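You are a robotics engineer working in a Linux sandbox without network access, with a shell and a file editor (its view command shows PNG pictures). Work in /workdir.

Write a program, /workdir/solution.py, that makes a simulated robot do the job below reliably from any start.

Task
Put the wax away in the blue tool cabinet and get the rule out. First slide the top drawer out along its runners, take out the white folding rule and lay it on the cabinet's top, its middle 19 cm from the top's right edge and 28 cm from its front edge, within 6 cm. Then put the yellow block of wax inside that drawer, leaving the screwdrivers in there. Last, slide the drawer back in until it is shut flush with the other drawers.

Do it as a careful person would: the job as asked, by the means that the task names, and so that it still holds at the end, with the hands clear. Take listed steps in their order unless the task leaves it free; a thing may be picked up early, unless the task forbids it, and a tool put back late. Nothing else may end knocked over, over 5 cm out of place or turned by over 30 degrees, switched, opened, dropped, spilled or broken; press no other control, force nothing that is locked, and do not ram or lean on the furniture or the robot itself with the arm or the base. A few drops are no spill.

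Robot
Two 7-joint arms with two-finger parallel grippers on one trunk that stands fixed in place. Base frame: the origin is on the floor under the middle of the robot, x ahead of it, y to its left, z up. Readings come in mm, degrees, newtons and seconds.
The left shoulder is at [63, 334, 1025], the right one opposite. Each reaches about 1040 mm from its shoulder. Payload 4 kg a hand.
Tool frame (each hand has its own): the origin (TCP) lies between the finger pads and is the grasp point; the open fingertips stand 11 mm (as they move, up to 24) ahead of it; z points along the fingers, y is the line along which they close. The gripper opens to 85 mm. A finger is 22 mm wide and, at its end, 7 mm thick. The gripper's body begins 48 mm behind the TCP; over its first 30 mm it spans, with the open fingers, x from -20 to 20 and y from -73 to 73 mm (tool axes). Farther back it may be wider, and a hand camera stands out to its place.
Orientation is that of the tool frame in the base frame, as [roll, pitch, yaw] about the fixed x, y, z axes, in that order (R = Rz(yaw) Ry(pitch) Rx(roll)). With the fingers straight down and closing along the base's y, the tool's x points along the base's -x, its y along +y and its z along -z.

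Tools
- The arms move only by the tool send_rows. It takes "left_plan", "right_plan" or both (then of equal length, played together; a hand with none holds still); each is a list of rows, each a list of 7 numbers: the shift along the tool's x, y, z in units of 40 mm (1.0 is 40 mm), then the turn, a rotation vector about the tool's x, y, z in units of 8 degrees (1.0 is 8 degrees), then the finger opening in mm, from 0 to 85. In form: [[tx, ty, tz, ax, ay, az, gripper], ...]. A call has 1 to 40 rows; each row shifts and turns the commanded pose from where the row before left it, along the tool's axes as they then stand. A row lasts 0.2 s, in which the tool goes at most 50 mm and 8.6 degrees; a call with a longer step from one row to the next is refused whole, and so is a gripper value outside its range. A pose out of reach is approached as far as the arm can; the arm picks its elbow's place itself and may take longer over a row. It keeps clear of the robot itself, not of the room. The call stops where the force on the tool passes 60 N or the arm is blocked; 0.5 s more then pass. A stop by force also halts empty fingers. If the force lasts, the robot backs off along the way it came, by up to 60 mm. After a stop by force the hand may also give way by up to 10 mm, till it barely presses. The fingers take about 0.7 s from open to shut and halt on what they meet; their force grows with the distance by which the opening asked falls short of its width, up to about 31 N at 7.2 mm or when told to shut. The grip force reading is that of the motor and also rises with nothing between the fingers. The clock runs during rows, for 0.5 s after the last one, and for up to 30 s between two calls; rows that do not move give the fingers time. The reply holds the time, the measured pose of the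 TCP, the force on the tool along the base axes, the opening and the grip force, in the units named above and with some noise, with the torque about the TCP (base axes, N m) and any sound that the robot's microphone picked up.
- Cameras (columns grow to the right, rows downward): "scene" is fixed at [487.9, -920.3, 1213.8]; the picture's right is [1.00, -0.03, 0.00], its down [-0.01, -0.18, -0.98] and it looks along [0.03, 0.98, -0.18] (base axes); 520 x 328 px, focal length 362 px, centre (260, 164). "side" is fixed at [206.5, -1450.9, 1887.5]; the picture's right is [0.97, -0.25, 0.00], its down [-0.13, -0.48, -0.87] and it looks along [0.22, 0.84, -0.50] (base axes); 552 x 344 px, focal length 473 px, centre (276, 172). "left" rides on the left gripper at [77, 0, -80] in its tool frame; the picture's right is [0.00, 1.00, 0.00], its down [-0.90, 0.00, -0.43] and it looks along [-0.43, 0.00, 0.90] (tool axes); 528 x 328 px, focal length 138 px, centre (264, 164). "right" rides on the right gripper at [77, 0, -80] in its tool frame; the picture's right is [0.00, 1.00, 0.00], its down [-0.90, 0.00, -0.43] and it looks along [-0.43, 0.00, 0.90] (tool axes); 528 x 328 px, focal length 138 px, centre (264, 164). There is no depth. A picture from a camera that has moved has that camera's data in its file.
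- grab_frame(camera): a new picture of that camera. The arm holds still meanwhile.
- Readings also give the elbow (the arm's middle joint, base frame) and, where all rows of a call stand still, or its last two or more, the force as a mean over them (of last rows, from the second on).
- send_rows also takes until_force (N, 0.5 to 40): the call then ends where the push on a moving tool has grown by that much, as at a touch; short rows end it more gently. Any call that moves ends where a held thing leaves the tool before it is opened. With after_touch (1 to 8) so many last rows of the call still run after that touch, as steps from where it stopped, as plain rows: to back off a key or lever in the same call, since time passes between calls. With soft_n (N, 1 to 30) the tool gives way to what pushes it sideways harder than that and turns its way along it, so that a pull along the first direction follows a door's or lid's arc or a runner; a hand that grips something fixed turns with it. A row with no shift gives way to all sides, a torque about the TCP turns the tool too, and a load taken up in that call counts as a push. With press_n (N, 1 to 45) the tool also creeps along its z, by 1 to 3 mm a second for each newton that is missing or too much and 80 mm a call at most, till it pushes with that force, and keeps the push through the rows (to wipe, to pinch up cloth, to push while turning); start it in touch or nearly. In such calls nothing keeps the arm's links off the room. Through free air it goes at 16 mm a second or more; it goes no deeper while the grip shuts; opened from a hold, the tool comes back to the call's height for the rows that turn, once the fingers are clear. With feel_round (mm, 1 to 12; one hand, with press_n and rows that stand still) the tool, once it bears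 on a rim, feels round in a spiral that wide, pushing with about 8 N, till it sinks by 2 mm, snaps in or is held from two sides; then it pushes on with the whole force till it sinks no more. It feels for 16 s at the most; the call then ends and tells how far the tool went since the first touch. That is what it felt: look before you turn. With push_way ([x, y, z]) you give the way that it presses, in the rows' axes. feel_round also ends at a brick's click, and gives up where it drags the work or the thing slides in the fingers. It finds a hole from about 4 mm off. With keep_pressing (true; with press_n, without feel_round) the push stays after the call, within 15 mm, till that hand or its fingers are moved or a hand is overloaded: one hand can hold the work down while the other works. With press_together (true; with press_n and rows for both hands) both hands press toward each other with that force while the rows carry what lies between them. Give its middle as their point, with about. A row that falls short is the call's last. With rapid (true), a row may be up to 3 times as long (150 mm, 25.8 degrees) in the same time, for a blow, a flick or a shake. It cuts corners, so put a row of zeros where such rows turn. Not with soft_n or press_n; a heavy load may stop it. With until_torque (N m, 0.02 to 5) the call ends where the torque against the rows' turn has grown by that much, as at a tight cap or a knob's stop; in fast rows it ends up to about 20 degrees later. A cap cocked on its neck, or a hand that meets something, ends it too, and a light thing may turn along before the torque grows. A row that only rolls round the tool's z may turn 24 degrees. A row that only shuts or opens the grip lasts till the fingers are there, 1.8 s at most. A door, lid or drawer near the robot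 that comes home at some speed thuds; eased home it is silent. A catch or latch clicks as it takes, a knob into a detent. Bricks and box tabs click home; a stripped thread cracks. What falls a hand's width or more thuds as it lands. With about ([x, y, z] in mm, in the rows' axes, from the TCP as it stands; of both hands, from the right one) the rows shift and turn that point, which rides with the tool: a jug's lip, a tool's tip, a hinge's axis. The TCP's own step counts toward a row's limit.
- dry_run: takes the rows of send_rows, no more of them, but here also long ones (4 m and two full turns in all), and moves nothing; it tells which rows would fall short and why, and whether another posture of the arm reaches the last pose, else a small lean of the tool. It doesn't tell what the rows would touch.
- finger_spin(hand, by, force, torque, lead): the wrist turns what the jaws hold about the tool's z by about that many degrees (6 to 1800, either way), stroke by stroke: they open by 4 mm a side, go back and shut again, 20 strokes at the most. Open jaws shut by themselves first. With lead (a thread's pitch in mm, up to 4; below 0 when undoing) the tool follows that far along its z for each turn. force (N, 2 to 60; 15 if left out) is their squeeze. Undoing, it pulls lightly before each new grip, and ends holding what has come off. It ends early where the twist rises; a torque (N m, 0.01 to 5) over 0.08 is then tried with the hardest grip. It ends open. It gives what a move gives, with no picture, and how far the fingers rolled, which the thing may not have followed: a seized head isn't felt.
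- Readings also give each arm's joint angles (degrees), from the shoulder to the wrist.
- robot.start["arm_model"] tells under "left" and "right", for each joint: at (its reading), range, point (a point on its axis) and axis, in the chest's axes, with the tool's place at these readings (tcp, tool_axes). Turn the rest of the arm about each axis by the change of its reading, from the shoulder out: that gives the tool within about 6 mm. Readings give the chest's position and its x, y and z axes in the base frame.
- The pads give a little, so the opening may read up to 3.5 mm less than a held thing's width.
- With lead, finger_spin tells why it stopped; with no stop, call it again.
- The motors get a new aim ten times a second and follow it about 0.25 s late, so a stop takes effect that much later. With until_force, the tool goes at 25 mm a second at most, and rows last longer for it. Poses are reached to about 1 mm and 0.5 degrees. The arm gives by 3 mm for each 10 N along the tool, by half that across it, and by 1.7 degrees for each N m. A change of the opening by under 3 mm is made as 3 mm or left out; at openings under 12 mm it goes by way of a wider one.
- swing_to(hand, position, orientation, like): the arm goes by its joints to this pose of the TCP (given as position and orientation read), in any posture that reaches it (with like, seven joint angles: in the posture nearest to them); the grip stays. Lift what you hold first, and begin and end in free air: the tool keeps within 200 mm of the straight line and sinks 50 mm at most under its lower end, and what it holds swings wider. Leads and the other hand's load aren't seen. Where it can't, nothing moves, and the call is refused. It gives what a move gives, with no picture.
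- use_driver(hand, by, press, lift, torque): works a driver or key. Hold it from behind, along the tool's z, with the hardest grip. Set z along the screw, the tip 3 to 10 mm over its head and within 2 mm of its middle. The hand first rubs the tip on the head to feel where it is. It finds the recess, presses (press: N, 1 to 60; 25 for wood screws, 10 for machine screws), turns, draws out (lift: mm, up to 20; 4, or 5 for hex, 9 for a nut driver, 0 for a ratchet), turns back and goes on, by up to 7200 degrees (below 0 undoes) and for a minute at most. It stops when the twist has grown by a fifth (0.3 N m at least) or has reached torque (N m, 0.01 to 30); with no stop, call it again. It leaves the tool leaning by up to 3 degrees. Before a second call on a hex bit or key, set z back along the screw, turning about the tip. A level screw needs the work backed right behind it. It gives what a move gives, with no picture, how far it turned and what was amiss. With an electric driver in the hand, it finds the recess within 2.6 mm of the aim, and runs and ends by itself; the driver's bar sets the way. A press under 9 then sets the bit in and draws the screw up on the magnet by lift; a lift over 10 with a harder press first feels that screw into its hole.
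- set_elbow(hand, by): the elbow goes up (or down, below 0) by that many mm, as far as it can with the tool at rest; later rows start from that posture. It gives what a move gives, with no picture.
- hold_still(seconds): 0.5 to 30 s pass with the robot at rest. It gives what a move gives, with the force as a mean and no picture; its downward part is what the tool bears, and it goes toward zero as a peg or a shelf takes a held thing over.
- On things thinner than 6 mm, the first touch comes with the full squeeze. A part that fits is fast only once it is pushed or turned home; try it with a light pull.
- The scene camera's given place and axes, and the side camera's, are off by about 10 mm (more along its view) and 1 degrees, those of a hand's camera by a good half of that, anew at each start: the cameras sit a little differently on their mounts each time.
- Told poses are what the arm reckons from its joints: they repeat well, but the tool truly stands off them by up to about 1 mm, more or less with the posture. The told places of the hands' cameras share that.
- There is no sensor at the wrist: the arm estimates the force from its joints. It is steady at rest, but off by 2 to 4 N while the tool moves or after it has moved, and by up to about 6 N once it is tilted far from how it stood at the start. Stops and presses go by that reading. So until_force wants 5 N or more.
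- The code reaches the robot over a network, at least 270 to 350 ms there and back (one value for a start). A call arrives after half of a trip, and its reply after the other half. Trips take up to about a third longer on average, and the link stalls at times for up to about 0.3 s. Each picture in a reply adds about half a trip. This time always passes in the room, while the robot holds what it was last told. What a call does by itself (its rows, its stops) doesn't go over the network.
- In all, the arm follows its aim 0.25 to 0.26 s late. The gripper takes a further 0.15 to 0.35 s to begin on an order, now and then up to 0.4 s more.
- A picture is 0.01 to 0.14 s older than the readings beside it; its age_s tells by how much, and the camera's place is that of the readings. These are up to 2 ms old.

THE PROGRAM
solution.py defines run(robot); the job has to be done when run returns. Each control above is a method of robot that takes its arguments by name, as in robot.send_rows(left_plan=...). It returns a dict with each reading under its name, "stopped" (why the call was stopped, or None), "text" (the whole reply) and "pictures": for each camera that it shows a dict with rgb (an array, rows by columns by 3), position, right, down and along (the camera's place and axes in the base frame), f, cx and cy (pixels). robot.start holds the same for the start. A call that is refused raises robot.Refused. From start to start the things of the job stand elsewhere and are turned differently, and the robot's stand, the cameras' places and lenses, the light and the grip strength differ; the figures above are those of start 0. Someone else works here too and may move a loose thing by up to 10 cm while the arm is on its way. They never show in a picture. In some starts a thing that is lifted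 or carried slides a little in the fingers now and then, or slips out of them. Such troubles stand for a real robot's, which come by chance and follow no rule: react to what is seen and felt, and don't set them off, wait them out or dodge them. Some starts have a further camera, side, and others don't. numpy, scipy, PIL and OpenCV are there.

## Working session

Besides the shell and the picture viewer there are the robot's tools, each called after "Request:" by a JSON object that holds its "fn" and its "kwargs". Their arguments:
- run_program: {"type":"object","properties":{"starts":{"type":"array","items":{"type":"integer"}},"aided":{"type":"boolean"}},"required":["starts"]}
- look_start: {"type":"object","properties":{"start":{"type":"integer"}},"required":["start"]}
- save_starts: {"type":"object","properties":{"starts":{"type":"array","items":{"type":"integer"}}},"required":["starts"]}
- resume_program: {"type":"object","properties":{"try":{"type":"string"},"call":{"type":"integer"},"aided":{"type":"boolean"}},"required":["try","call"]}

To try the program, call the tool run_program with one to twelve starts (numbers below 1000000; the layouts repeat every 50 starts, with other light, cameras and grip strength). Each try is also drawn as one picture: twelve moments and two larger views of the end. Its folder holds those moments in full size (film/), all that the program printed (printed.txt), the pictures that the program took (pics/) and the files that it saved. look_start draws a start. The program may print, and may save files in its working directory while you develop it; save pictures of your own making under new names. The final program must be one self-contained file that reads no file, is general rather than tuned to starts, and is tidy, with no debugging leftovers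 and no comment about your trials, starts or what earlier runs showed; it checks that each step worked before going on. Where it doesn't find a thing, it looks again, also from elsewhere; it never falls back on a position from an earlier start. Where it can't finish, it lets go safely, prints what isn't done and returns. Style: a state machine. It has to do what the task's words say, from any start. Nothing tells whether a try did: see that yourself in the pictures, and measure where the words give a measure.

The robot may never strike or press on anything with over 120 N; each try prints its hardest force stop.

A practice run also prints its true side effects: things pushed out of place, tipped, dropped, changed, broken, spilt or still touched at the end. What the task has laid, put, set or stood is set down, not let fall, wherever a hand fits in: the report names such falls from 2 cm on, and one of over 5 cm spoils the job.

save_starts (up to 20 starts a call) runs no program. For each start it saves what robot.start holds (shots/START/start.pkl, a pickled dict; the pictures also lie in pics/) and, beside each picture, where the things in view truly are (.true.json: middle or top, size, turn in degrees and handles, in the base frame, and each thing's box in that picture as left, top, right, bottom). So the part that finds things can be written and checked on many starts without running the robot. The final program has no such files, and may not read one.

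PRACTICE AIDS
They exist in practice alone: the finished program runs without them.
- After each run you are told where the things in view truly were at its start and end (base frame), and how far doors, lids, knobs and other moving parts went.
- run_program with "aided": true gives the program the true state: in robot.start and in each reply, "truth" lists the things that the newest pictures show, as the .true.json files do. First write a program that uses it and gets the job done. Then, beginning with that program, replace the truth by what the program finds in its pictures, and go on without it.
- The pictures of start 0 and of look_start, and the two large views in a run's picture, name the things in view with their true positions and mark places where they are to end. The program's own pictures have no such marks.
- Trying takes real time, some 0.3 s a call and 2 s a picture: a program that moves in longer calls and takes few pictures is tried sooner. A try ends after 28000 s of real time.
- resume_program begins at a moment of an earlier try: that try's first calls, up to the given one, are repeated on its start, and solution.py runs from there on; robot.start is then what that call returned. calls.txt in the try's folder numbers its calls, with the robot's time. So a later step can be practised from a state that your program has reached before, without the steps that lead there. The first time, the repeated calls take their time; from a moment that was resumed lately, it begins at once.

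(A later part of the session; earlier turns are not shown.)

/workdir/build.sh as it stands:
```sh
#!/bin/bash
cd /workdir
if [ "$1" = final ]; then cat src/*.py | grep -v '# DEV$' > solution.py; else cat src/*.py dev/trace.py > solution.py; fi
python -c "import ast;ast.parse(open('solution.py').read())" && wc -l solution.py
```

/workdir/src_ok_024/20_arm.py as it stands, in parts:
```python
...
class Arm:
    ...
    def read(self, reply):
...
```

Request:
{"fn": "run_program", "kwargs": {"starts": [30,31,32,33,34,35,36,37,38,39]}}

```text
start 30: the program ran to its end; ended at 338 s after 114 calls; force stops 0; side effects: none; picture: runs/025_start30/film.png
truly, at the start (base frame, mm): top tool cabinet drawer middle [709.0, 50.0, 841.0], slid to 0.0 (shut 0.0, open 375.0); tool cabinet top top [818.0, 50.0, 960.0], turned -90.0 degrees; beeswax block middle [656.0, -93.0, 971.0], turned -138.0 degrees; safety goggles middle [799.0, 180.0, 997.0], turned -75.0 degrees
truly, at the end (base frame, mm): top tool cabinet drawer middle [709.0, 50.0, 841.0], slid to -0.0 (shut 0.0, open 375.0); folding rule middle [870.0, -100.0, 977.0], turned 45.0 degrees; tool cabinet top top [818.0, 50.0, 960.0], turned -90.0 degrees; beeswax block middle [760.0, -54.0, 810.0], turned -90.0 degrees
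truly, parts that move: top tool cabinet drawer slides from 0 (shut) to 375 (open) mm: 0 at the start, 0 to 316.2 on the way, -0 at the end; second tool cabinet drawer slides from 0 (shut) to 375 (open) mm: 0 at the start, 0 to 0 on the way, 0 at the end; third tool cabinet drawer slides from 0 (shut) to 375 (open) mm: 0 at the start, 0 to 0 on the way, 0 at the end
PICK_UP: the wax lies elsewhere now
SET_DOWN: stopped in row 4 (right hand): the held thing left the tool; the commanded pose is now the measured one
PICK_UP: stopped in row 6 (right hand): the held thing left the tool; the commanded pose is now the measured one
The job is done.

start 31: the program ran to its end; ended at 300 s after 91 calls; force stops 0; side effects: none; picture: runs/025_start31/film.png
truly, at the start (base frame, mm): top tool cabinet drawer middle [609.0, 150.0, 841.0], slid to 0.0 (shut 0.0, open 375.0); tool cabinet top top [718.0, 150.0, 960.0], turned -90.0 degrees; beeswax block middle [600.0, -114.0, 971.0], turned -176.0 degrees; safety goggles middle [647.0, 250.0, 997.0], turned -75.0 degrees
truly, at the end (base frame, mm): top tool cabinet drawer middle [609.0, 150.0, 841.0], slid to -0.0 (shut 0.0, open 375.0); folding rule middle [767.0, -2.0, 977.0], turned 0.0 degrees; tool cabinet top top [718.0, 150.0, 960.0], turned -90.0 degrees; beeswax block middle [660.0, 49.0, 810.0], turned -165.0 degrees; safety goggles middle [649.0, 254.0, 997.0], turned -74.0 degrees
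truly, parts that move: top tool cabinet drawer slides from 0 (shut) to 375 (open) mm: 0 at the start, 0 to 314.9 on the way, -0 at the end; second tool cabinet drawer slides from 0 (shut) to 375 (open) mm: 0 at the start, 0 to 0 on the way, 0 at the end; third tool cabinet drawer slides from 0 (shut) to 375 (open) mm: 0 at the start, 0 to 0 on the way, 0 at the end
PICK_UP: the wax lies elsewhere now
The job is done.

start 32: the program ran to its end; ended at 285 s after 87 calls; force stops 0; side effects: none; picture: runs/025_start32/film.png
truly, at the start (base frame, mm): top tool cabinet drawer middle [659.0, 100.0, 841.0], slid to 0.0 (shut 0.0, open 375.0); tool cabinet top top [768.0, 100.0, 960.0], turned -90.0 degrees; beeswax block middle [606.0, -198.0, 971.0], turned 168.0 degrees; safety goggles middle [749.0, 264.0, 997.0], turned -75.0 degrees
truly, at the end (base frame, mm): top tool cabinet drawer middle [659.0, 100.0, 841.0], slid to -0.0 (shut 0.0, open 375.0); folding rule middle [821.0, -51.0, 977.0], turned 15.0 degrees; tool cabinet top top [768.0, 100.0, 960.0], turned -90.0 degrees; beeswax block middle [710.0, -3.0, 810.0], turned -165.0 degrees
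truly, parts that move: top tool cabinet drawer slides from 0 (shut) to 375 (open) mm: 0 at the start, 0 to 315.9 on the way, -0 at the end; second tool cabinet drawer slides from 0 (shut) to 375 (open) mm: 0 at the start, 0 to 0 on the way, 0 at the end; third tool cabinet drawer slides from 0 (shut) to 375 (open) mm: 0 at the start, 0 to 0 on the way, 0 at the end
The job is done.

start 33: the program ran to its end; ended at 281 s after 89 calls; force stops 0; side effects: none; picture: runs/025_start33/film.png
truly, at the start (base frame, mm): top tool cabinet drawer middle [609.0, 100.0, 841.0], slid to 0.0 (shut 0.0, open 375.0); tool cabinet top top [718.0, 100.0, 960.0], turned -90.0 degrees; beeswax block middle [593.0, -152.0, 971.0], turned -179.0 degrees; safety goggles middle [641.0, 200.0, 997.0], turned -75.0 degrees
truly, at the end (base frame, mm): top tool cabinet drawer middle [609.0, 100.0, 841.0], slid to -0.0 (shut 0.0, open 375.0); folding rule middle [770.0, -53.0, 977.0], turned -30.0 degrees; tool cabinet top top [718.0, 100.0, 960.0], turned -90.0 degrees; beeswax block middle [660.0, -1.0, 810.0], turned -150.0 degrees; safety goggles middle [641.0, 200.0, 997.0], turned -75.0 degrees
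truly, parts that move: top tool cabinet drawer slides from 0 (shut) to 375 (open) mm: 0 at the start, 0 to 315.1 on the way, -0 at the end; second tool cabinet drawer slides from 0 (shut) to 375 (open) mm: 0 at the start, 0 to 0 on the way, 0 at the end; third tool cabinet drawer slides from 0 (shut) to 375 (open) mm: 0 at the start, 0 to 0 on the way, 0 at the end
The job is done.

start 34: the program ran to its end; ended at 287 s after 89 calls; force stops 0; side effects: none; picture: runs/025_start34/film.png
truly, at the start (base frame, mm): top tool cabinet drawer middle [709.0, 150.0, 841.0], slid to 0.0 (shut 0.0, open 375.0); tool cabinet top top [818.0, 150.0, 960.0], turned -90.0 degrees; beeswax block middle [663.0, -63.0, 971.0], turned -82.0 degrees; safety goggles middle [799.0, 308.0, 997.0], turned -75.0 degrees
truly, at the end (base frame, mm): top tool cabinet drawer middle [709.0, 150.0, 841.0], slid to -0.0 (shut 0.0, open 375.0); folding rule middle [849.0, 1.0, 977.0], turned 30.0 degrees; tool cabinet top top [818.0, 150.0, 960.0], turned -90.0 degrees; beeswax block middle [760.0, 49.0, 810.0], turned -60.0 degrees
truly, parts that move: top tool cabinet drawer slides from 0 (shut) to 375 (open) mm: 0 at the start, 0 to 316.3 on the way, -0 at the end; second tool cabinet drawer slides from 0 (shut) to 375 (open) mm: 0 at the start, 0 to 0 on the way, 0 at the end; third tool cabinet drawer slides from 0 (shut) to 375 (open) mm: 0 at the start, 0 to 0 on the way, 0 at the end
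The job is done.

start 35: the program ran to its end; ended at 284 s after 84 calls; force stops 0; side effects: none; picture: runs/025_start35/film.png
truly, at the start (base frame, mm): top tool cabinet drawer middle [609.0, 150.0, 841.0], slid to 0.0 (shut 0.0, open 375.0); tool cabinet top top [718.0, 150.0, 960.0], turned -90.0 degrees; beeswax block middle [599.0, 29.0, 971.0], turned 154.0 degrees; safety goggles middle [599.0, 250.0, 997.0], turned -75.0 degrees
truly, at the end (base frame, mm): top tool cabinet drawer middle [609.0, 150.0, 841.0], slid to -0.0 (shut 0.0, open 375.0); folding rule middle [769.0, -6.0, 977.0], turned -60.0 degrees; tool cabinet top top [718.0, 150.0, 960.0], turned -90.0 degrees; beeswax block middle [661.0, 46.0, 810.0], turned 135.0 degrees; safety goggles middle [599.0, 250.0, 997.0], turned -75.0 degrees
truly, parts that move: top tool cabinet drawer slides from 0 (shut) to 375 (open) mm: 0 at the start, 0 to 317.4 on the way, -0 at the end; second tool cabinet drawer slides from 0 (shut) to 375 (open) mm: 0 at the start, 0 to 0 on the way, 0 at the end; third tool cabinet drawer slides from 0 (shut) to 375 (open) mm: 0 at the start, 0 to 0 on the way, 0 at the end
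The job is done.

start 36: the program ran to its end; ended at 292 s after 86 calls; force stops 0; side effects: none; picture: runs/025_start36/film.png
truly, at the start (base frame, mm): top tool cabinet drawer middle [659.0, 200.0, 841.0], slid to 0.0 (shut 0.0, open 375.0); tool cabinet top top [768.0, 200.0, 960.0], turned -90.0 degrees; beeswax block middle [602.0, -41.0, 971.0], turned -121.0 degrees; safety goggles middle [749.0, 386.0, 997.0], turned -75.0 degrees
truly, at the end (base frame, mm): top tool cabinet drawer middle [659.0, 200.0, 841.0], slid to -0.0 (shut 0.0, open 375.0); folding rule middle [822.0, 48.0, 977.0], turned 135.0 degrees; tool cabinet top top [768.0, 200.0, 960.0], turned -90.0 degrees; beeswax block middle [709.0, 99.0, 810.0], turned -90.0 degrees; safety goggles middle [749.0, 386.0, 997.0], turned -75.0 degrees
truly, parts that move: top tool cabinet drawer slides from 0 (shut) to 375 (open) mm: 0 at the start, 0 to 315.4 on the way, -0 at the end; second tool cabinet drawer slides from 0 (shut) to 375 (open) mm: 0 at the start, 0 to 0 on the way, 0 at the end; third tool cabinet drawer slides from 0 (shut) to 375 (open) mm: 0 at the start, 0 to 0 on the way, 0 at the end
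The job is done.

start 37: the program ran to its end; ended at 361 s after 116 calls; force stops 0; side effects: none; picture: runs/025_start37/film.png
truly, at the start (base frame, mm): top tool cabinet drawer middle [659.0, 100.0, 841.0], slid to 0.0 (shut 0.0, open 375.0); tool cabinet top top [768.0, 100.0, 960.0], turned -90.0 degrees; beeswax block middle [853.0, 156.0, 971.0], turned -107.0 degrees; safety goggles middle [749.0, 328.0, 997.0], turned -75.0 degrees
truly, at the end (base frame, mm): top tool cabinet drawer middle [659.0, 100.0, 841.0], slid to -0.0 (shut 0.0, open 375.0); folding rule middle [820.0, -51.0, 977.0], turned 135.0 degrees; tool cabinet top top [768.0, 100.0, 960.0], turned -90.0 degrees; beeswax block middle [709.0, -4.0, 810.0], turned 165.0 degrees
truly, parts that move: top tool cabinet drawer slides from 0 (shut) to 375 (open) mm: 0 at the start, 0 to 316.9 on the way, -0 at the end; second tool cabinet drawer slides from 0 (shut) to 375 (open) mm: 0 at the start, 0 to 0 on the way, 0 at the end; third tool cabinet drawer slides from 0 (shut) to 375 (open) mm: 0 at the start, 0 to 0 on the way, 0 at the end
SET_DOWN: stopped in row 16 (left hand): the held thing left the tool; the commanded pose is now the measured one
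The job is done.

start 38: the program ran to its end; ended at 291 s after 89 calls; force stops 0; side effects: none; picture: runs/025_start38/film.png
truly, at the start (base frame, mm): top tool cabinet drawer middle [609.0, 150.0, 841.0], slid to 0.0 (shut 0.0, open 375.0); tool cabinet top top [718.0, 150.0, 960.0], turned -90.0 degrees; beeswax block middle [586.0, 48.0, 971.0], turned 74.0 degrees; safety goggles middle [699.0, 315.0, 997.0], turned -75.0 degrees
truly, at the end (base frame, mm): top tool cabinet drawer middle [609.0, 150.0, 841.0], slid to -0.0 (shut 0.0, open 375.0); folding rule middle [769.0, -1.0, 977.0], turned 45.0 degrees; tool cabinet top top [718.0, 150.0, 960.0], turned -90.0 degrees; beeswax block middle [661.0, 49.0, 810.0], turned 60.0 degrees; safety goggles middle [699.0, 315.0, 997.0], turned -75.0 degrees
truly, parts that move: top tool cabinet drawer slides from 0 (shut) to 375 (open) mm: 0 at the start, 0 to 316.6 on the way, -0 at the end; second tool cabinet drawer slides from 0 (shut) to 375 (open) mm: 0 at the start, 0 to 0 on the way, 0 at the end; third tool cabinet drawer slides from 0 (shut) to 375 (open) mm: 0 at the start, 0 to 0 on the way, 0 at the end
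The job is done.

start 39: the program ran to its end; ended at 323 s after 98 calls; force stops 0; side effects: wax was dropped, not set down; beeswax block was let fall 18 cm into its place; picture: runs/025_start39/film.png
truly, at the start (base frame, mm): top tool cabinet drawer middle [609.0, 150.0, 841.0], slid to 0.0 (shut 0.0, open 375.0); tool cabinet top top [718.0, 150.0, 960.0], turned -90.0 degrees; beeswax block middle [531.0, 116.0, 971.0], turned -114.0 degrees
truly, at the end (base frame, mm): top tool cabinet drawer middle [609.0, 150.0, 841.0], slid to -0.0 (shut 0.0, open 375.0); folding rule middle [770.0, -1.0, 977.0], turned 45.0 degrees; tool cabinet top top [718.0, 150.0, 960.0], turned -90.0 degrees; beeswax block middle [659.0, 48.0, 810.0], turned -120.0 degrees; safety goggles middle [699.0, 293.0, 997.0], turned -75.0 degrees
truly, parts that move: top tool cabinet drawer slides from 0 (shut) to 375 (open) mm: 0 at the start, 0 to 315.2 on the way, -0 at the end; second tool cabinet drawer slides from 0 (shut) to 375 (open) mm: 0 at the start, 0 to 0 on the way, 0 at the end; third tool cabinet drawer slides from 0 (shut) to 375 (open) mm: 0 at the start, 0 to 0 on the way, 0 at the end
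SET_DOWN: stopped in row 9 (left hand): the held thing left the tool; the commanded pose is now the measured one
The job is done.
```

```bash
cd /workdir && ls runs/025_start39 runs/025_start39/pics; cat runs/025_start39/calls.txt | cut -c1-220 | sed -n 55,100p
```

```text
runs/025_start39:
calls.txt
film
film.png
pics
printed.txt
solution.py

runs/025_start39/pics:
000_left.json
000_left.png
000_right.json
000_right.png
000_scene.json
000_scene.png
000_side.json
000_side.png
008_left.json
008_left.png
010_left.json
010_left.png
013_left.json
013_left.png
019_right.json
019_right.png
021_right.json
021_right.png
024_right.json
024_right.png
046_right.json
046_right.png
058_right.json
058_right.png
061_right.json
061_right.png
065_right.json
065_right.png
078_right.json
078_right.png
082_left.json
082_left.png
086_left.json
086_left.png
094_left.json
094_left.png
097_left.json
097_left.png
101_left.json
101_left.png
113_left.json
113_left.png
116_left.json
116_left.png
127_left.json
127_left.png
55 161.9 s send_rows
56 164.6 s send_rows
57 166.7 s send_rows
58 167.1 s grab_frame
59 177.8 s send_rows
60 181.6 s send_rows
61 181.9 s grab_frame
62 186.4 s send_rows
63 188.1 s send_rows
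64 188.4 s grab_frame
65 194.9 s send_rows
66 197.3 s send_rows
67 200.1 s send_rows
68 203.0 s send_rows
69 204.3 s hold_still
70 206.6 s send_rows
71 206.9 s grab_frame
72 212.1 s send_rows
73 212.5 s grab_frame
74 216.6 s send_rows
75 224.6 s send_rows
76 225.0 s grab_frame
77 229.1 s send_rows
78 231.0 s send_rows
79 240.2 s send_rows
80 241.4 s send_rows
81 249.5 s send_rows
82 253.3 s send_rows
83 255.0 s send_rows
84 264.2 s send_rows
85 266.0 s send_rows
86 266.4 s grab_frame
87 272.4 s send_rows
88 272.7 s grab_frame
89 280.6 s send_rows
90 281.7 s send_rows
91 287.3 s send_rows
92 301.2 s send_rows
93 305.8 s send_rows
94 307.2 s send_rows
95 312.6 s send_rows
96 317.9 s send_rows
97 318.3 s grab_frame
98 322.7 s send_rows
```

View /workdir/runs/025_start39/film.png

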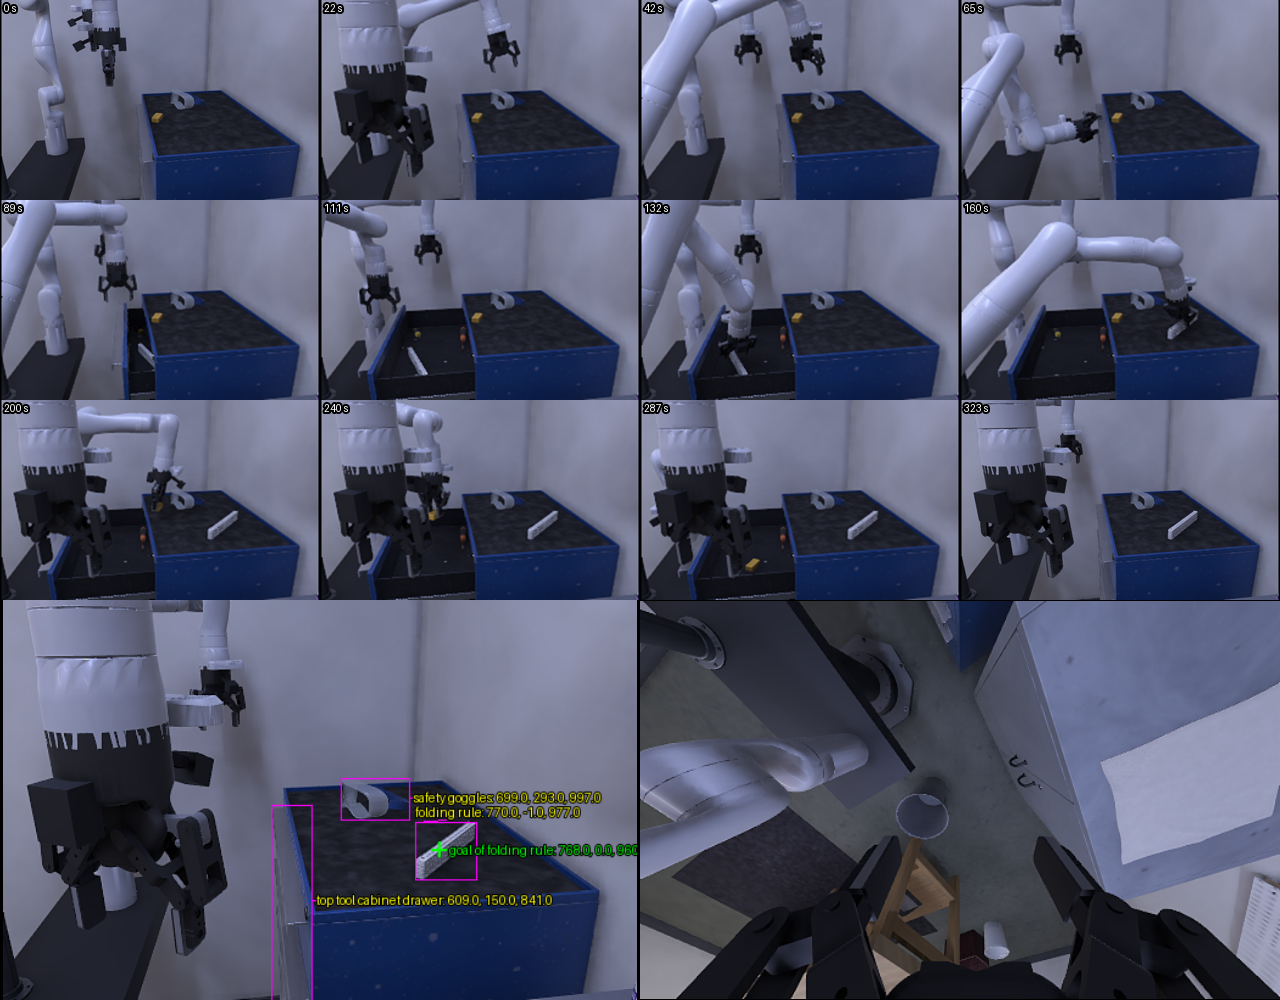

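```bash
cd /workdir && python dev/m.py 3 1 0.8 runs/025_start39/pics/{082,086,094,097,101,113}_left.png; ls view | head; cat dev/m.py
```

```text
m_right.png
m_scene.png
m_side.png
y.png
z.png
z1.png
import sys,cv2,numpy as np,pickle,glob
# montage: m.py cols scale gamma files...
cols,sc,gm=int(sys.argv[1]),float(sys.argv[2]),float(sys.argv[3]); ims=[]
for f in sys.argv[4:]:
    im=list(pickle.load(open(f,'rb'))['pictures'].values())[0]['rgb'][...,::-1] if f.endswith('pkl') else cv2.imread(f)
    im=cv2.resize(((im/255.)**gm*255).astype('u1'),(int(528*sc),int(328*sc)),interpolation=cv2.INTER_CUBIC if sc>=1 else cv2.INTER_AREA)
    cv2.putText(im,f.replace('runs/','').replace('shot_','')[:-4],(3,im.shape[0]-5),0,.42,(0,255,255),1); ims.append(im)
while len(ims)%cols: ims.append(ims[0]*0)
cv2.imwrite('view/z.png',np.vstack([np.hstack(ims[k:k+cols]) for k in range(0,len(ims),cols)]))
```

View /workdir/view/z.png

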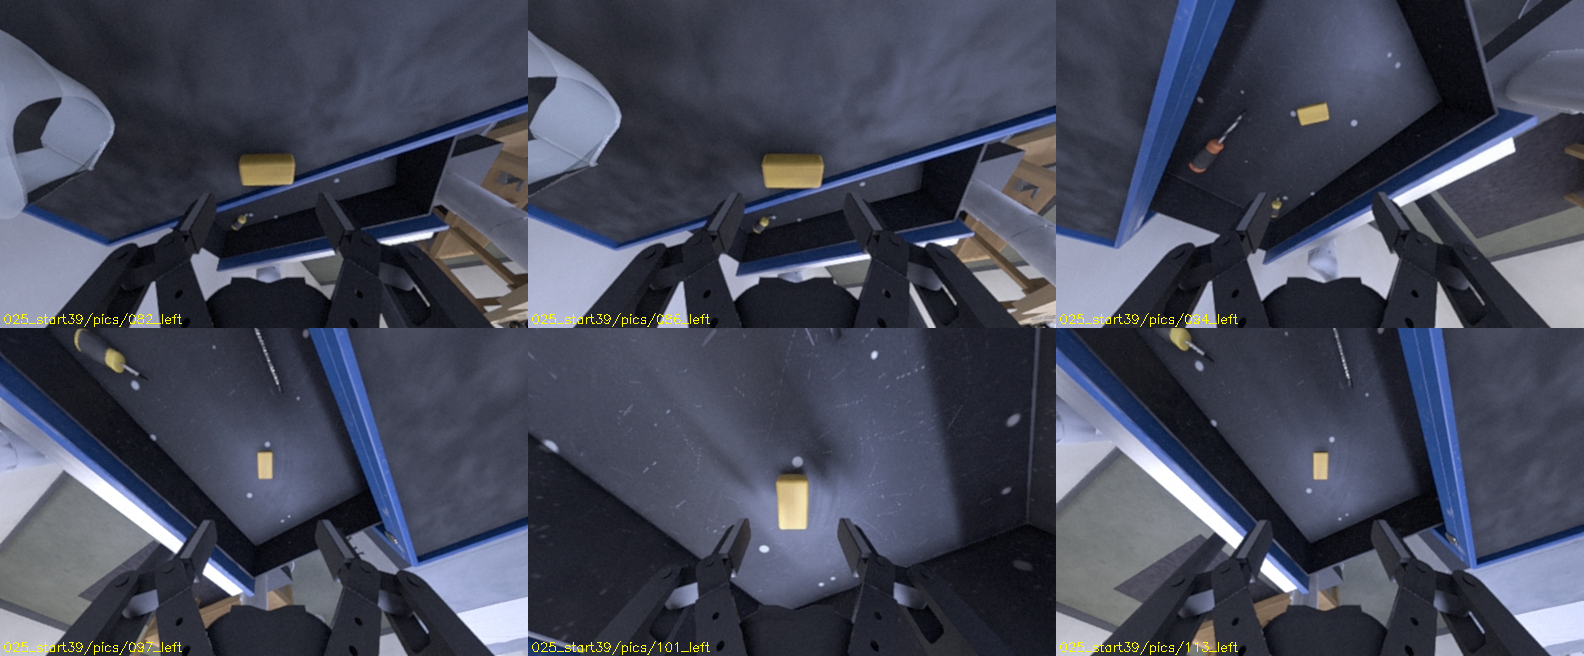

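```bash
cd /workdir && python - <<'E'
import re,glob,numpy as np
for f in sorted(glob.glob('runs/0*/printed.txt')):
    L=open(f).read().split('\n'); kind=None
    for i,l in enumerate(L):
        if l.startswith('    ') and 'grip<pick_up' in l: w=float(l.split(' w ')[1].split()[0]); t0=float(l.split()[0]); z0=float(l.split()[3].split(',')[2])
        if (l.startswith('    ') and 'held thing left' in l) or 'has slipped out' in l or re.match(r'[A-Z_]+: .*(drop|test)',l):
            out=[]
            for k in ('rule','wax'):
                ps=[np.array(m.group(1).split(),float) for x in L[i:] if 'SEEN' in x for m in [re.search(k+r' \[(.*?)\] yaw',x)] if m]
                if ps and abs(ps[0][2]-ps[-1][2])<40 and (k=='wax' or w<20): out.append(f'{k} landed {ps[0]} final {ps[-1]} d={np.linalg.norm(ps[0]-ps[-1]):.0f}')
            if out: print(f.split('/')[1],w,(l.split()[2:4],round(float(l.split()[0])-t0,1)) if l.startswith('    ') else l[:30],*out)
E
cat runs/025_start31/calls.txt | sed -n 44,80p | tr '\n' ';'; ls runs/025_start31/pics/*.png
```

```text
009_start0 16.7 (['set_down', '694,-65,1036'], 13.6) rule landed [ 161. -187.  977.] final [406. -37. 977.] d=287 wax landed [ 73.  25. 971.] final [ 69.  28. 971.] d=5
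010_start0 31.9 (['ease<set_down', '344,1,891'], 12.9) wax landed [-146.  -99.  810.] final [-144. -104.  810.] d=5
010_start2 16.7 (['set_down', '760,-2,1039'], 14.2) rule landed [ 227. -135.  977.] final [ 280. -148.  977.] d=55
010_start2 16.7 (['set_down', '765,-4,1039'], 4.3) rule landed [ 244. -136.  977.] final [ 280. -148.  977.] d=38
011_start21 32.1 (['ease<set_down', '438,47,987'], 9.5) wax landed [-147. -100.  810.] final [-149. -101.  810.] d=2
011_start7 32.0 (['ease<set_down', '392,-1,1010'], 8.0) wax landed [-146. -101.  810.] final [-147. -100.  810.] d=1
015_start14 16.7 (['set_down', '674,-15,1039'], 14.0) rule landed [ 148. -167.  977.] final [ 280. -151.  977.] d=133
015_start8 16.8 (['ease<pick_up', '286,58,1034'], 8.9) wax landed [-235.  216.  810.] final [-147. -102.  810.] d=330
016_start18 5.1 (['grip<pick_up', '717,229,1004'], 0.0) rule landed [ 281. -148.  977.] final [ 281. -148.  977.] d=0
017_start18 33.9 (['set_down', '371,47,1041'], 7.7) wax landed [-89. -93. 810.] final [-145.  -99.  810.] d=56
017_start18 33.9 SET_DOWN: the wax has slipped  wax landed [-89. -93. 810.] final [-145.  -99.  810.] d=56
017_start52 16.8 (['set_down', '659,22,1036'], 13.3) rule landed [ 128. -114.  977.] final [ 281. -149.  977.] d=157
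017_start52 31.9 (['set_down', '345,53,1039'], 7.6) wax landed [-138. -103.  810.] final [-149. -102.  810.] d=11
017_start79 32.0 (['ease<set_down', '342,-2,956'], 9.5) wax landed [-145. -105.  810.] final [-142. -103.  810.] d=4
018_start11 17.3 SET_DOWN: dropped on purpose wax landed [126. -76. 971.] final [ 45. -50. 971.] d=85
018_start13 16.8 SET_DOWN: dropped on purpose wax landed [  75. -292.  971.] final [  74. -290.  971.] d=2
018_start3 17.2 SET_DOWN: dropped on purpose rule landed [-66. -92. 816.] final [-72. -95. 808.] d=10 wax landed [  90. -172.  971.] final [  90. -173.  971.] d=1
018_start5 17.3 SET_DOWN: dropped on purpose rule landed [-119. -209.  808.] final [-117. -209.  808.] d=2
018_start9 16.8 SET_DOWN: dropped on purpose wax landed [118. -54. 971.] final [ 98.  19. 971.] d=76
019_start5 16.7 SET_DOWN: dropped on purpose rule landed [-151. -270.  816.] final [-151. -270.  816.] d=0
019_start7 32.0 SET_DOWN: dropped on purpose wax landed [  15. -160.  971.] final [  12. -165.  971.] d=6
020_start14 63.5 (['_drop_run<ease', '344,47,1004'], 7.4) wax landed [-135.  -72.  815.] final [-135.  -70.  815.] d=2
020_start5 17.3 SET_DOWN: dropped on purpose rule landed [-143. -243.  808.] final [-144. -243.  808.] d=1 wax landed [ 60. -56. 990.] final [ 60. -56. 990.] d=0
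021_start5 17.3 SET_DOWN: dropped on purpose rule landed [ 325. -234.  977.] final [ 325. -234.  977.] d=0 wax landed [ 66. -46. 971.] final [ 66. -46. 971.] d=0
021_start70 16.8 SET_DOWN: dropped on purpose rule landed [ 51.   5. 977.] final [ 268. -148.  977.] d=266
022_start101 60.1 (['_drop_run<ease', '297,-26,890'], 3.4) wax landed [-188. -121.  815.] final [-147. -106.  810.] d=44
022_start254 17.2 (['_drop_run<set_down', '545,-537,1036'], 14.7) rule landed [ 257. -129.  977.] final [ 280. -148.  977.] d=30
022_start254 32.0 (['_drop_run<ease', '386,-191,1036'], 8.8) wax landed [-81. -11. 810.] final [-56.  -9. 810.] d=25
022_start254 34.1 (['_drop_run<ease', '387,-192,1021'], 14.7) wax landed [-77.  -8. 810.] final [-56.  -9. 810.] d=21
022_start72 17.2 (['_drop_run<set_down', '816,-15,1067'], 15.5) rule landed [ 199. -177.  977.] final [ 280. -150.  977.] d=85
022_start73 17.2 (['_drop_run<ease', '426,-102,872'], 2.5) rule landed [-183. -173.  816.] final [  56. -112.  816.] d=247 wax landed [ 77. -93. 971.] final [ 77. -92. 971.] d=1
022_start73 17.2 SET_DOWN: dropped on purpose rule landed [  56. -112.  816.] final [  56. -112.  816.] d=0 wax landed [ 77. -93. 971.] final [ 77. -92. 971.] d=1
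022_start74 31.9 SET_DOWN: dropped on purpose wax landed [-17. -65. 810.] final [-144.  -98.  810.] d=131
022_start74 31.9 (['_drop_run<set_down', '410,77,1039'], 11.7) wax landed [-58. -65. 810.] final [-144.  -98.  810.] d=92
022_start74 31.9 (['_drop_run<ease', '423,82,942'], 5.3) wax landed [-60. -69. 810.] final [-144.  -98.  810.] d=89
022_start75 16.8 SET_DOWN: dropped on purpose rule landed [ 56. -70. 968.] final [ 280. -150.  968.] d=238
44 120.4 s send_rows;45 128.4 s send_rows;46 128.7 s grab_frame;47 134.4 s send_rows;48 136.6 s send_rows;49 146.4 s send_rows;50 155.2 s send_rows;51 156.7 s send_rows;52 160.9 s send_rows;53 162.5 s send_rows;54 165.2 s send_rows;55 167.2 s send_rows;56 167.5 s grab_frame;57 171.4 s send_rows;58 171.8 s grab_frame;59 177.2 s send_rows;60 177.5 s grab_frame;61 183.1 s send_rows;62 183.4 s grab_frame;63 188.0 s hold_still;64 188.3 s grab_frame;65 196.8 s send_rows;66 197.2 s grab_frame;67 201.3 s send_rows;68 202.8 s send_rows;69 203.1 s grab_frame;70 207.9 s send_rows;71 210.1 s send_rows;72 212.9 s send_rows;73 216.3 s send_rows;74 224.3 s send_rows;75 228.2 s send_rows;76 229.8 s send_rows;77 239.2 s send_rows;78 241.0 s send_rows;79 241.3 s grab_frame;80 249.0 s send_rows;runs/025_start31/pics/000_left.png
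runs/025_start31/pics/000_right.png
runs/025_start31/pics/000_scene.png
runs/025_start31/pics/000_side.png
runs/025_start31/pics/008_left.png
runs/025_start31/pics/011_left.png
runs/025_start31/pics/013_left.png
runs/025_start31/pics/019_right.png
runs/025_start31/pics/021_right.png
runs/025_start31/pics/024_right.png
runs/025_start31/pics/043_right.png
runs/025_start31/pics/055_right.png
runs/025_start31/pics/058_right.png
runs/025_start31/pics/062_right.png
runs/025_start31/pics/076_right.png
runs/025_start31/pics/078_right.png
runs/025_start31/pics/081_right.png
runs/025_start31/pics/083_right.png
runs/025_start31/pics/086_right.png
runs/025_start31/pics/088_right.png
runs/025_start31/pics/092_right.png
runs/025_start31/pics/105_right.png
runs/025_start31/pics/107_right.png
runs/025_start31/pics/119_right.png
```

View /workdir/runs/025_start31/film.png

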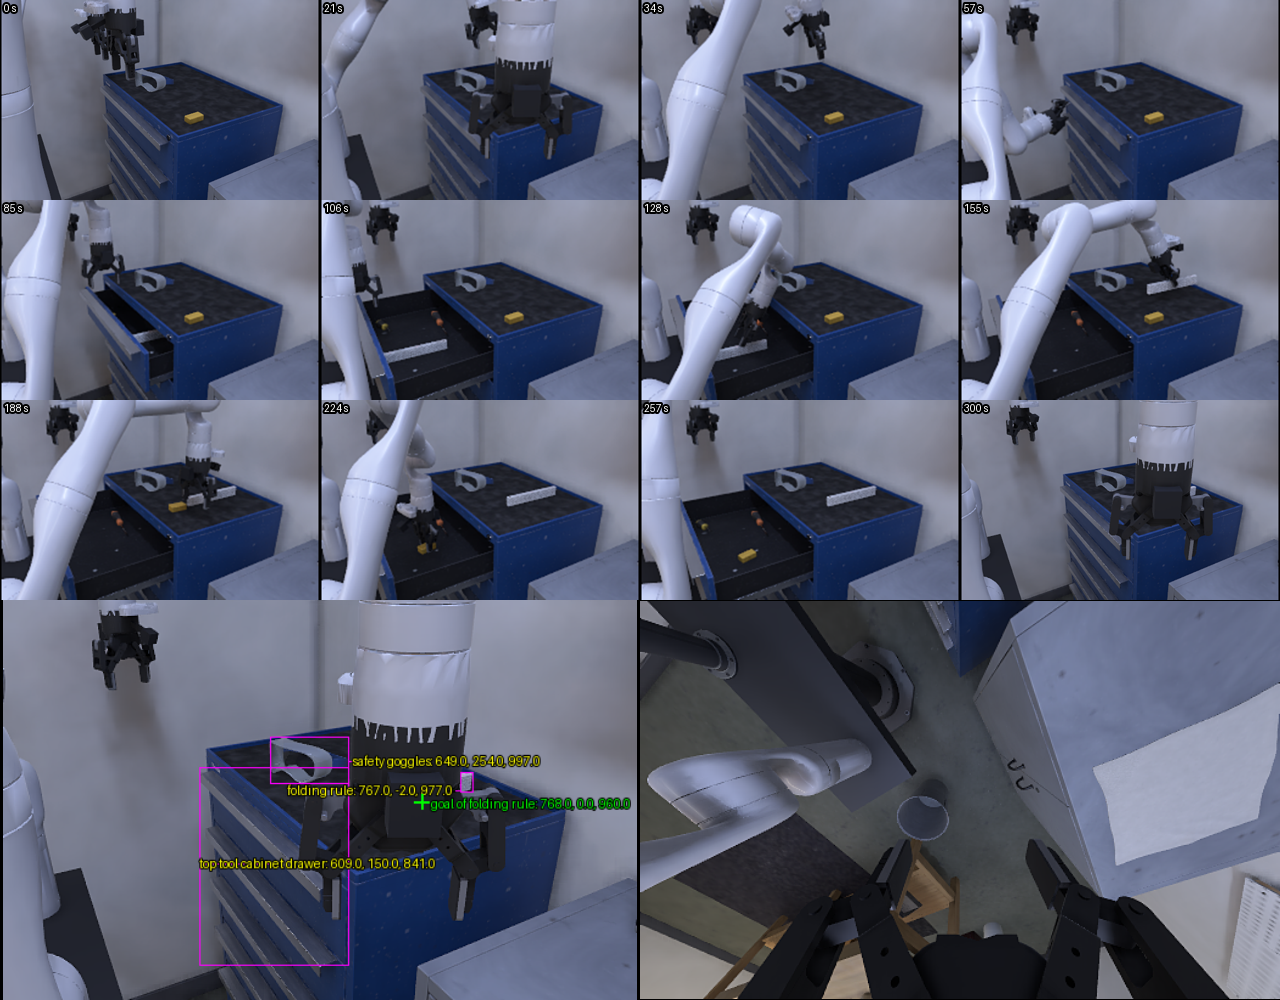

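```bash
cd /workdir && ./build.sh
```

```text
1675 solution.py
```

Request:
{"fn": "run_program", "kwargs": {"starts": [39,31], "aided": true}}

```text
start 39: the program ran to its end; ended at 323 s after 97 calls; force stops 0; side effects: none; picture: runs/026_start39/film.png
truly, at the start (base frame, mm): top tool cabinet drawer middle [609.0, 150.0, 841.0], slid to 0.0 (shut 0.0, open 375.0); tool cabinet top top [718.0, 150.0, 960.0], turned -90.0 degrees; beeswax block middle [531.0, 116.0, 971.0], turned -114.0 degrees
truly, at the end (base frame, mm): top tool cabinet drawer middle [609.0, 150.0, 841.0], slid to -0.0 (shut 0.0, open 375.0); folding rule middle [770.0, -1.0, 977.0], turned 45.0 degrees; tool cabinet top top [718.0, 150.0, 960.0], turned -90.0 degrees; beeswax block middle [658.0, -42.0, 810.0], turned -90.0 degrees; safety goggles middle [699.0, 293.0, 997.0], turned -75.0 degrees
truly, parts that move: top tool cabinet drawer slides from 0 (shut) to 375 (open) mm: 0 at the start, 0 to 314.8 on the way, -0 at the end; second tool cabinet drawer slides from 0 (shut) to 375 (open) mm: 0 at the start, 0 to 0 on the way, 0 at the end; third tool cabinet drawer slides from 0 (shut) to 375 (open) mm: 0 at the start, 0 to 0 on the way, 0 at the end

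start 31: the program ran to its end; ended at 298 s after 93 calls; force stops 0; side effects: none; picture: runs/026_start31/film.png
truly, at the start (base frame, mm): top tool cabinet drawer middle [609.0, 150.0, 841.0], slid to 0.0 (shut 0.0, open 375.0); tool cabinet top top [718.0, 150.0, 960.0], turned -90.0 degrees; beeswax block middle [600.0, -114.0, 971.0], turned -176.0 degrees; safety goggles middle [647.0, 250.0, 997.0], turned -75.0 degrees
truly, at the end (base frame, mm): top tool cabinet drawer middle [609.0, 150.0, 841.0], slid to -0.0 (shut 0.0, open 375.0); folding rule middle [768.0, -3.0, 977.0], turned 0.0 degrees; tool cabinet top top [718.0, 150.0, 960.0], turned -90.0 degrees; beeswax block middle [657.0, 48.0, 810.0], turned -135.0 degrees; safety goggles middle [648.0, 252.0, 997.0], turned -74.0 degrees
truly, parts that move: top tool cabinet drawer slides from 0 (shut) to 375 (open) mm: 0 at the start, 0 to 315 on the way, -0 at the end; second tool cabinet drawer slides from 0 (shut) to 375 (open) mm: 0 at the start, 0 to 0 on the way, 0 at the end; third tool cabinet drawer slides from 0 (shut) to 375 (open) mm: 0 at the start, 0 to 0 on the way, 0 at the end
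```

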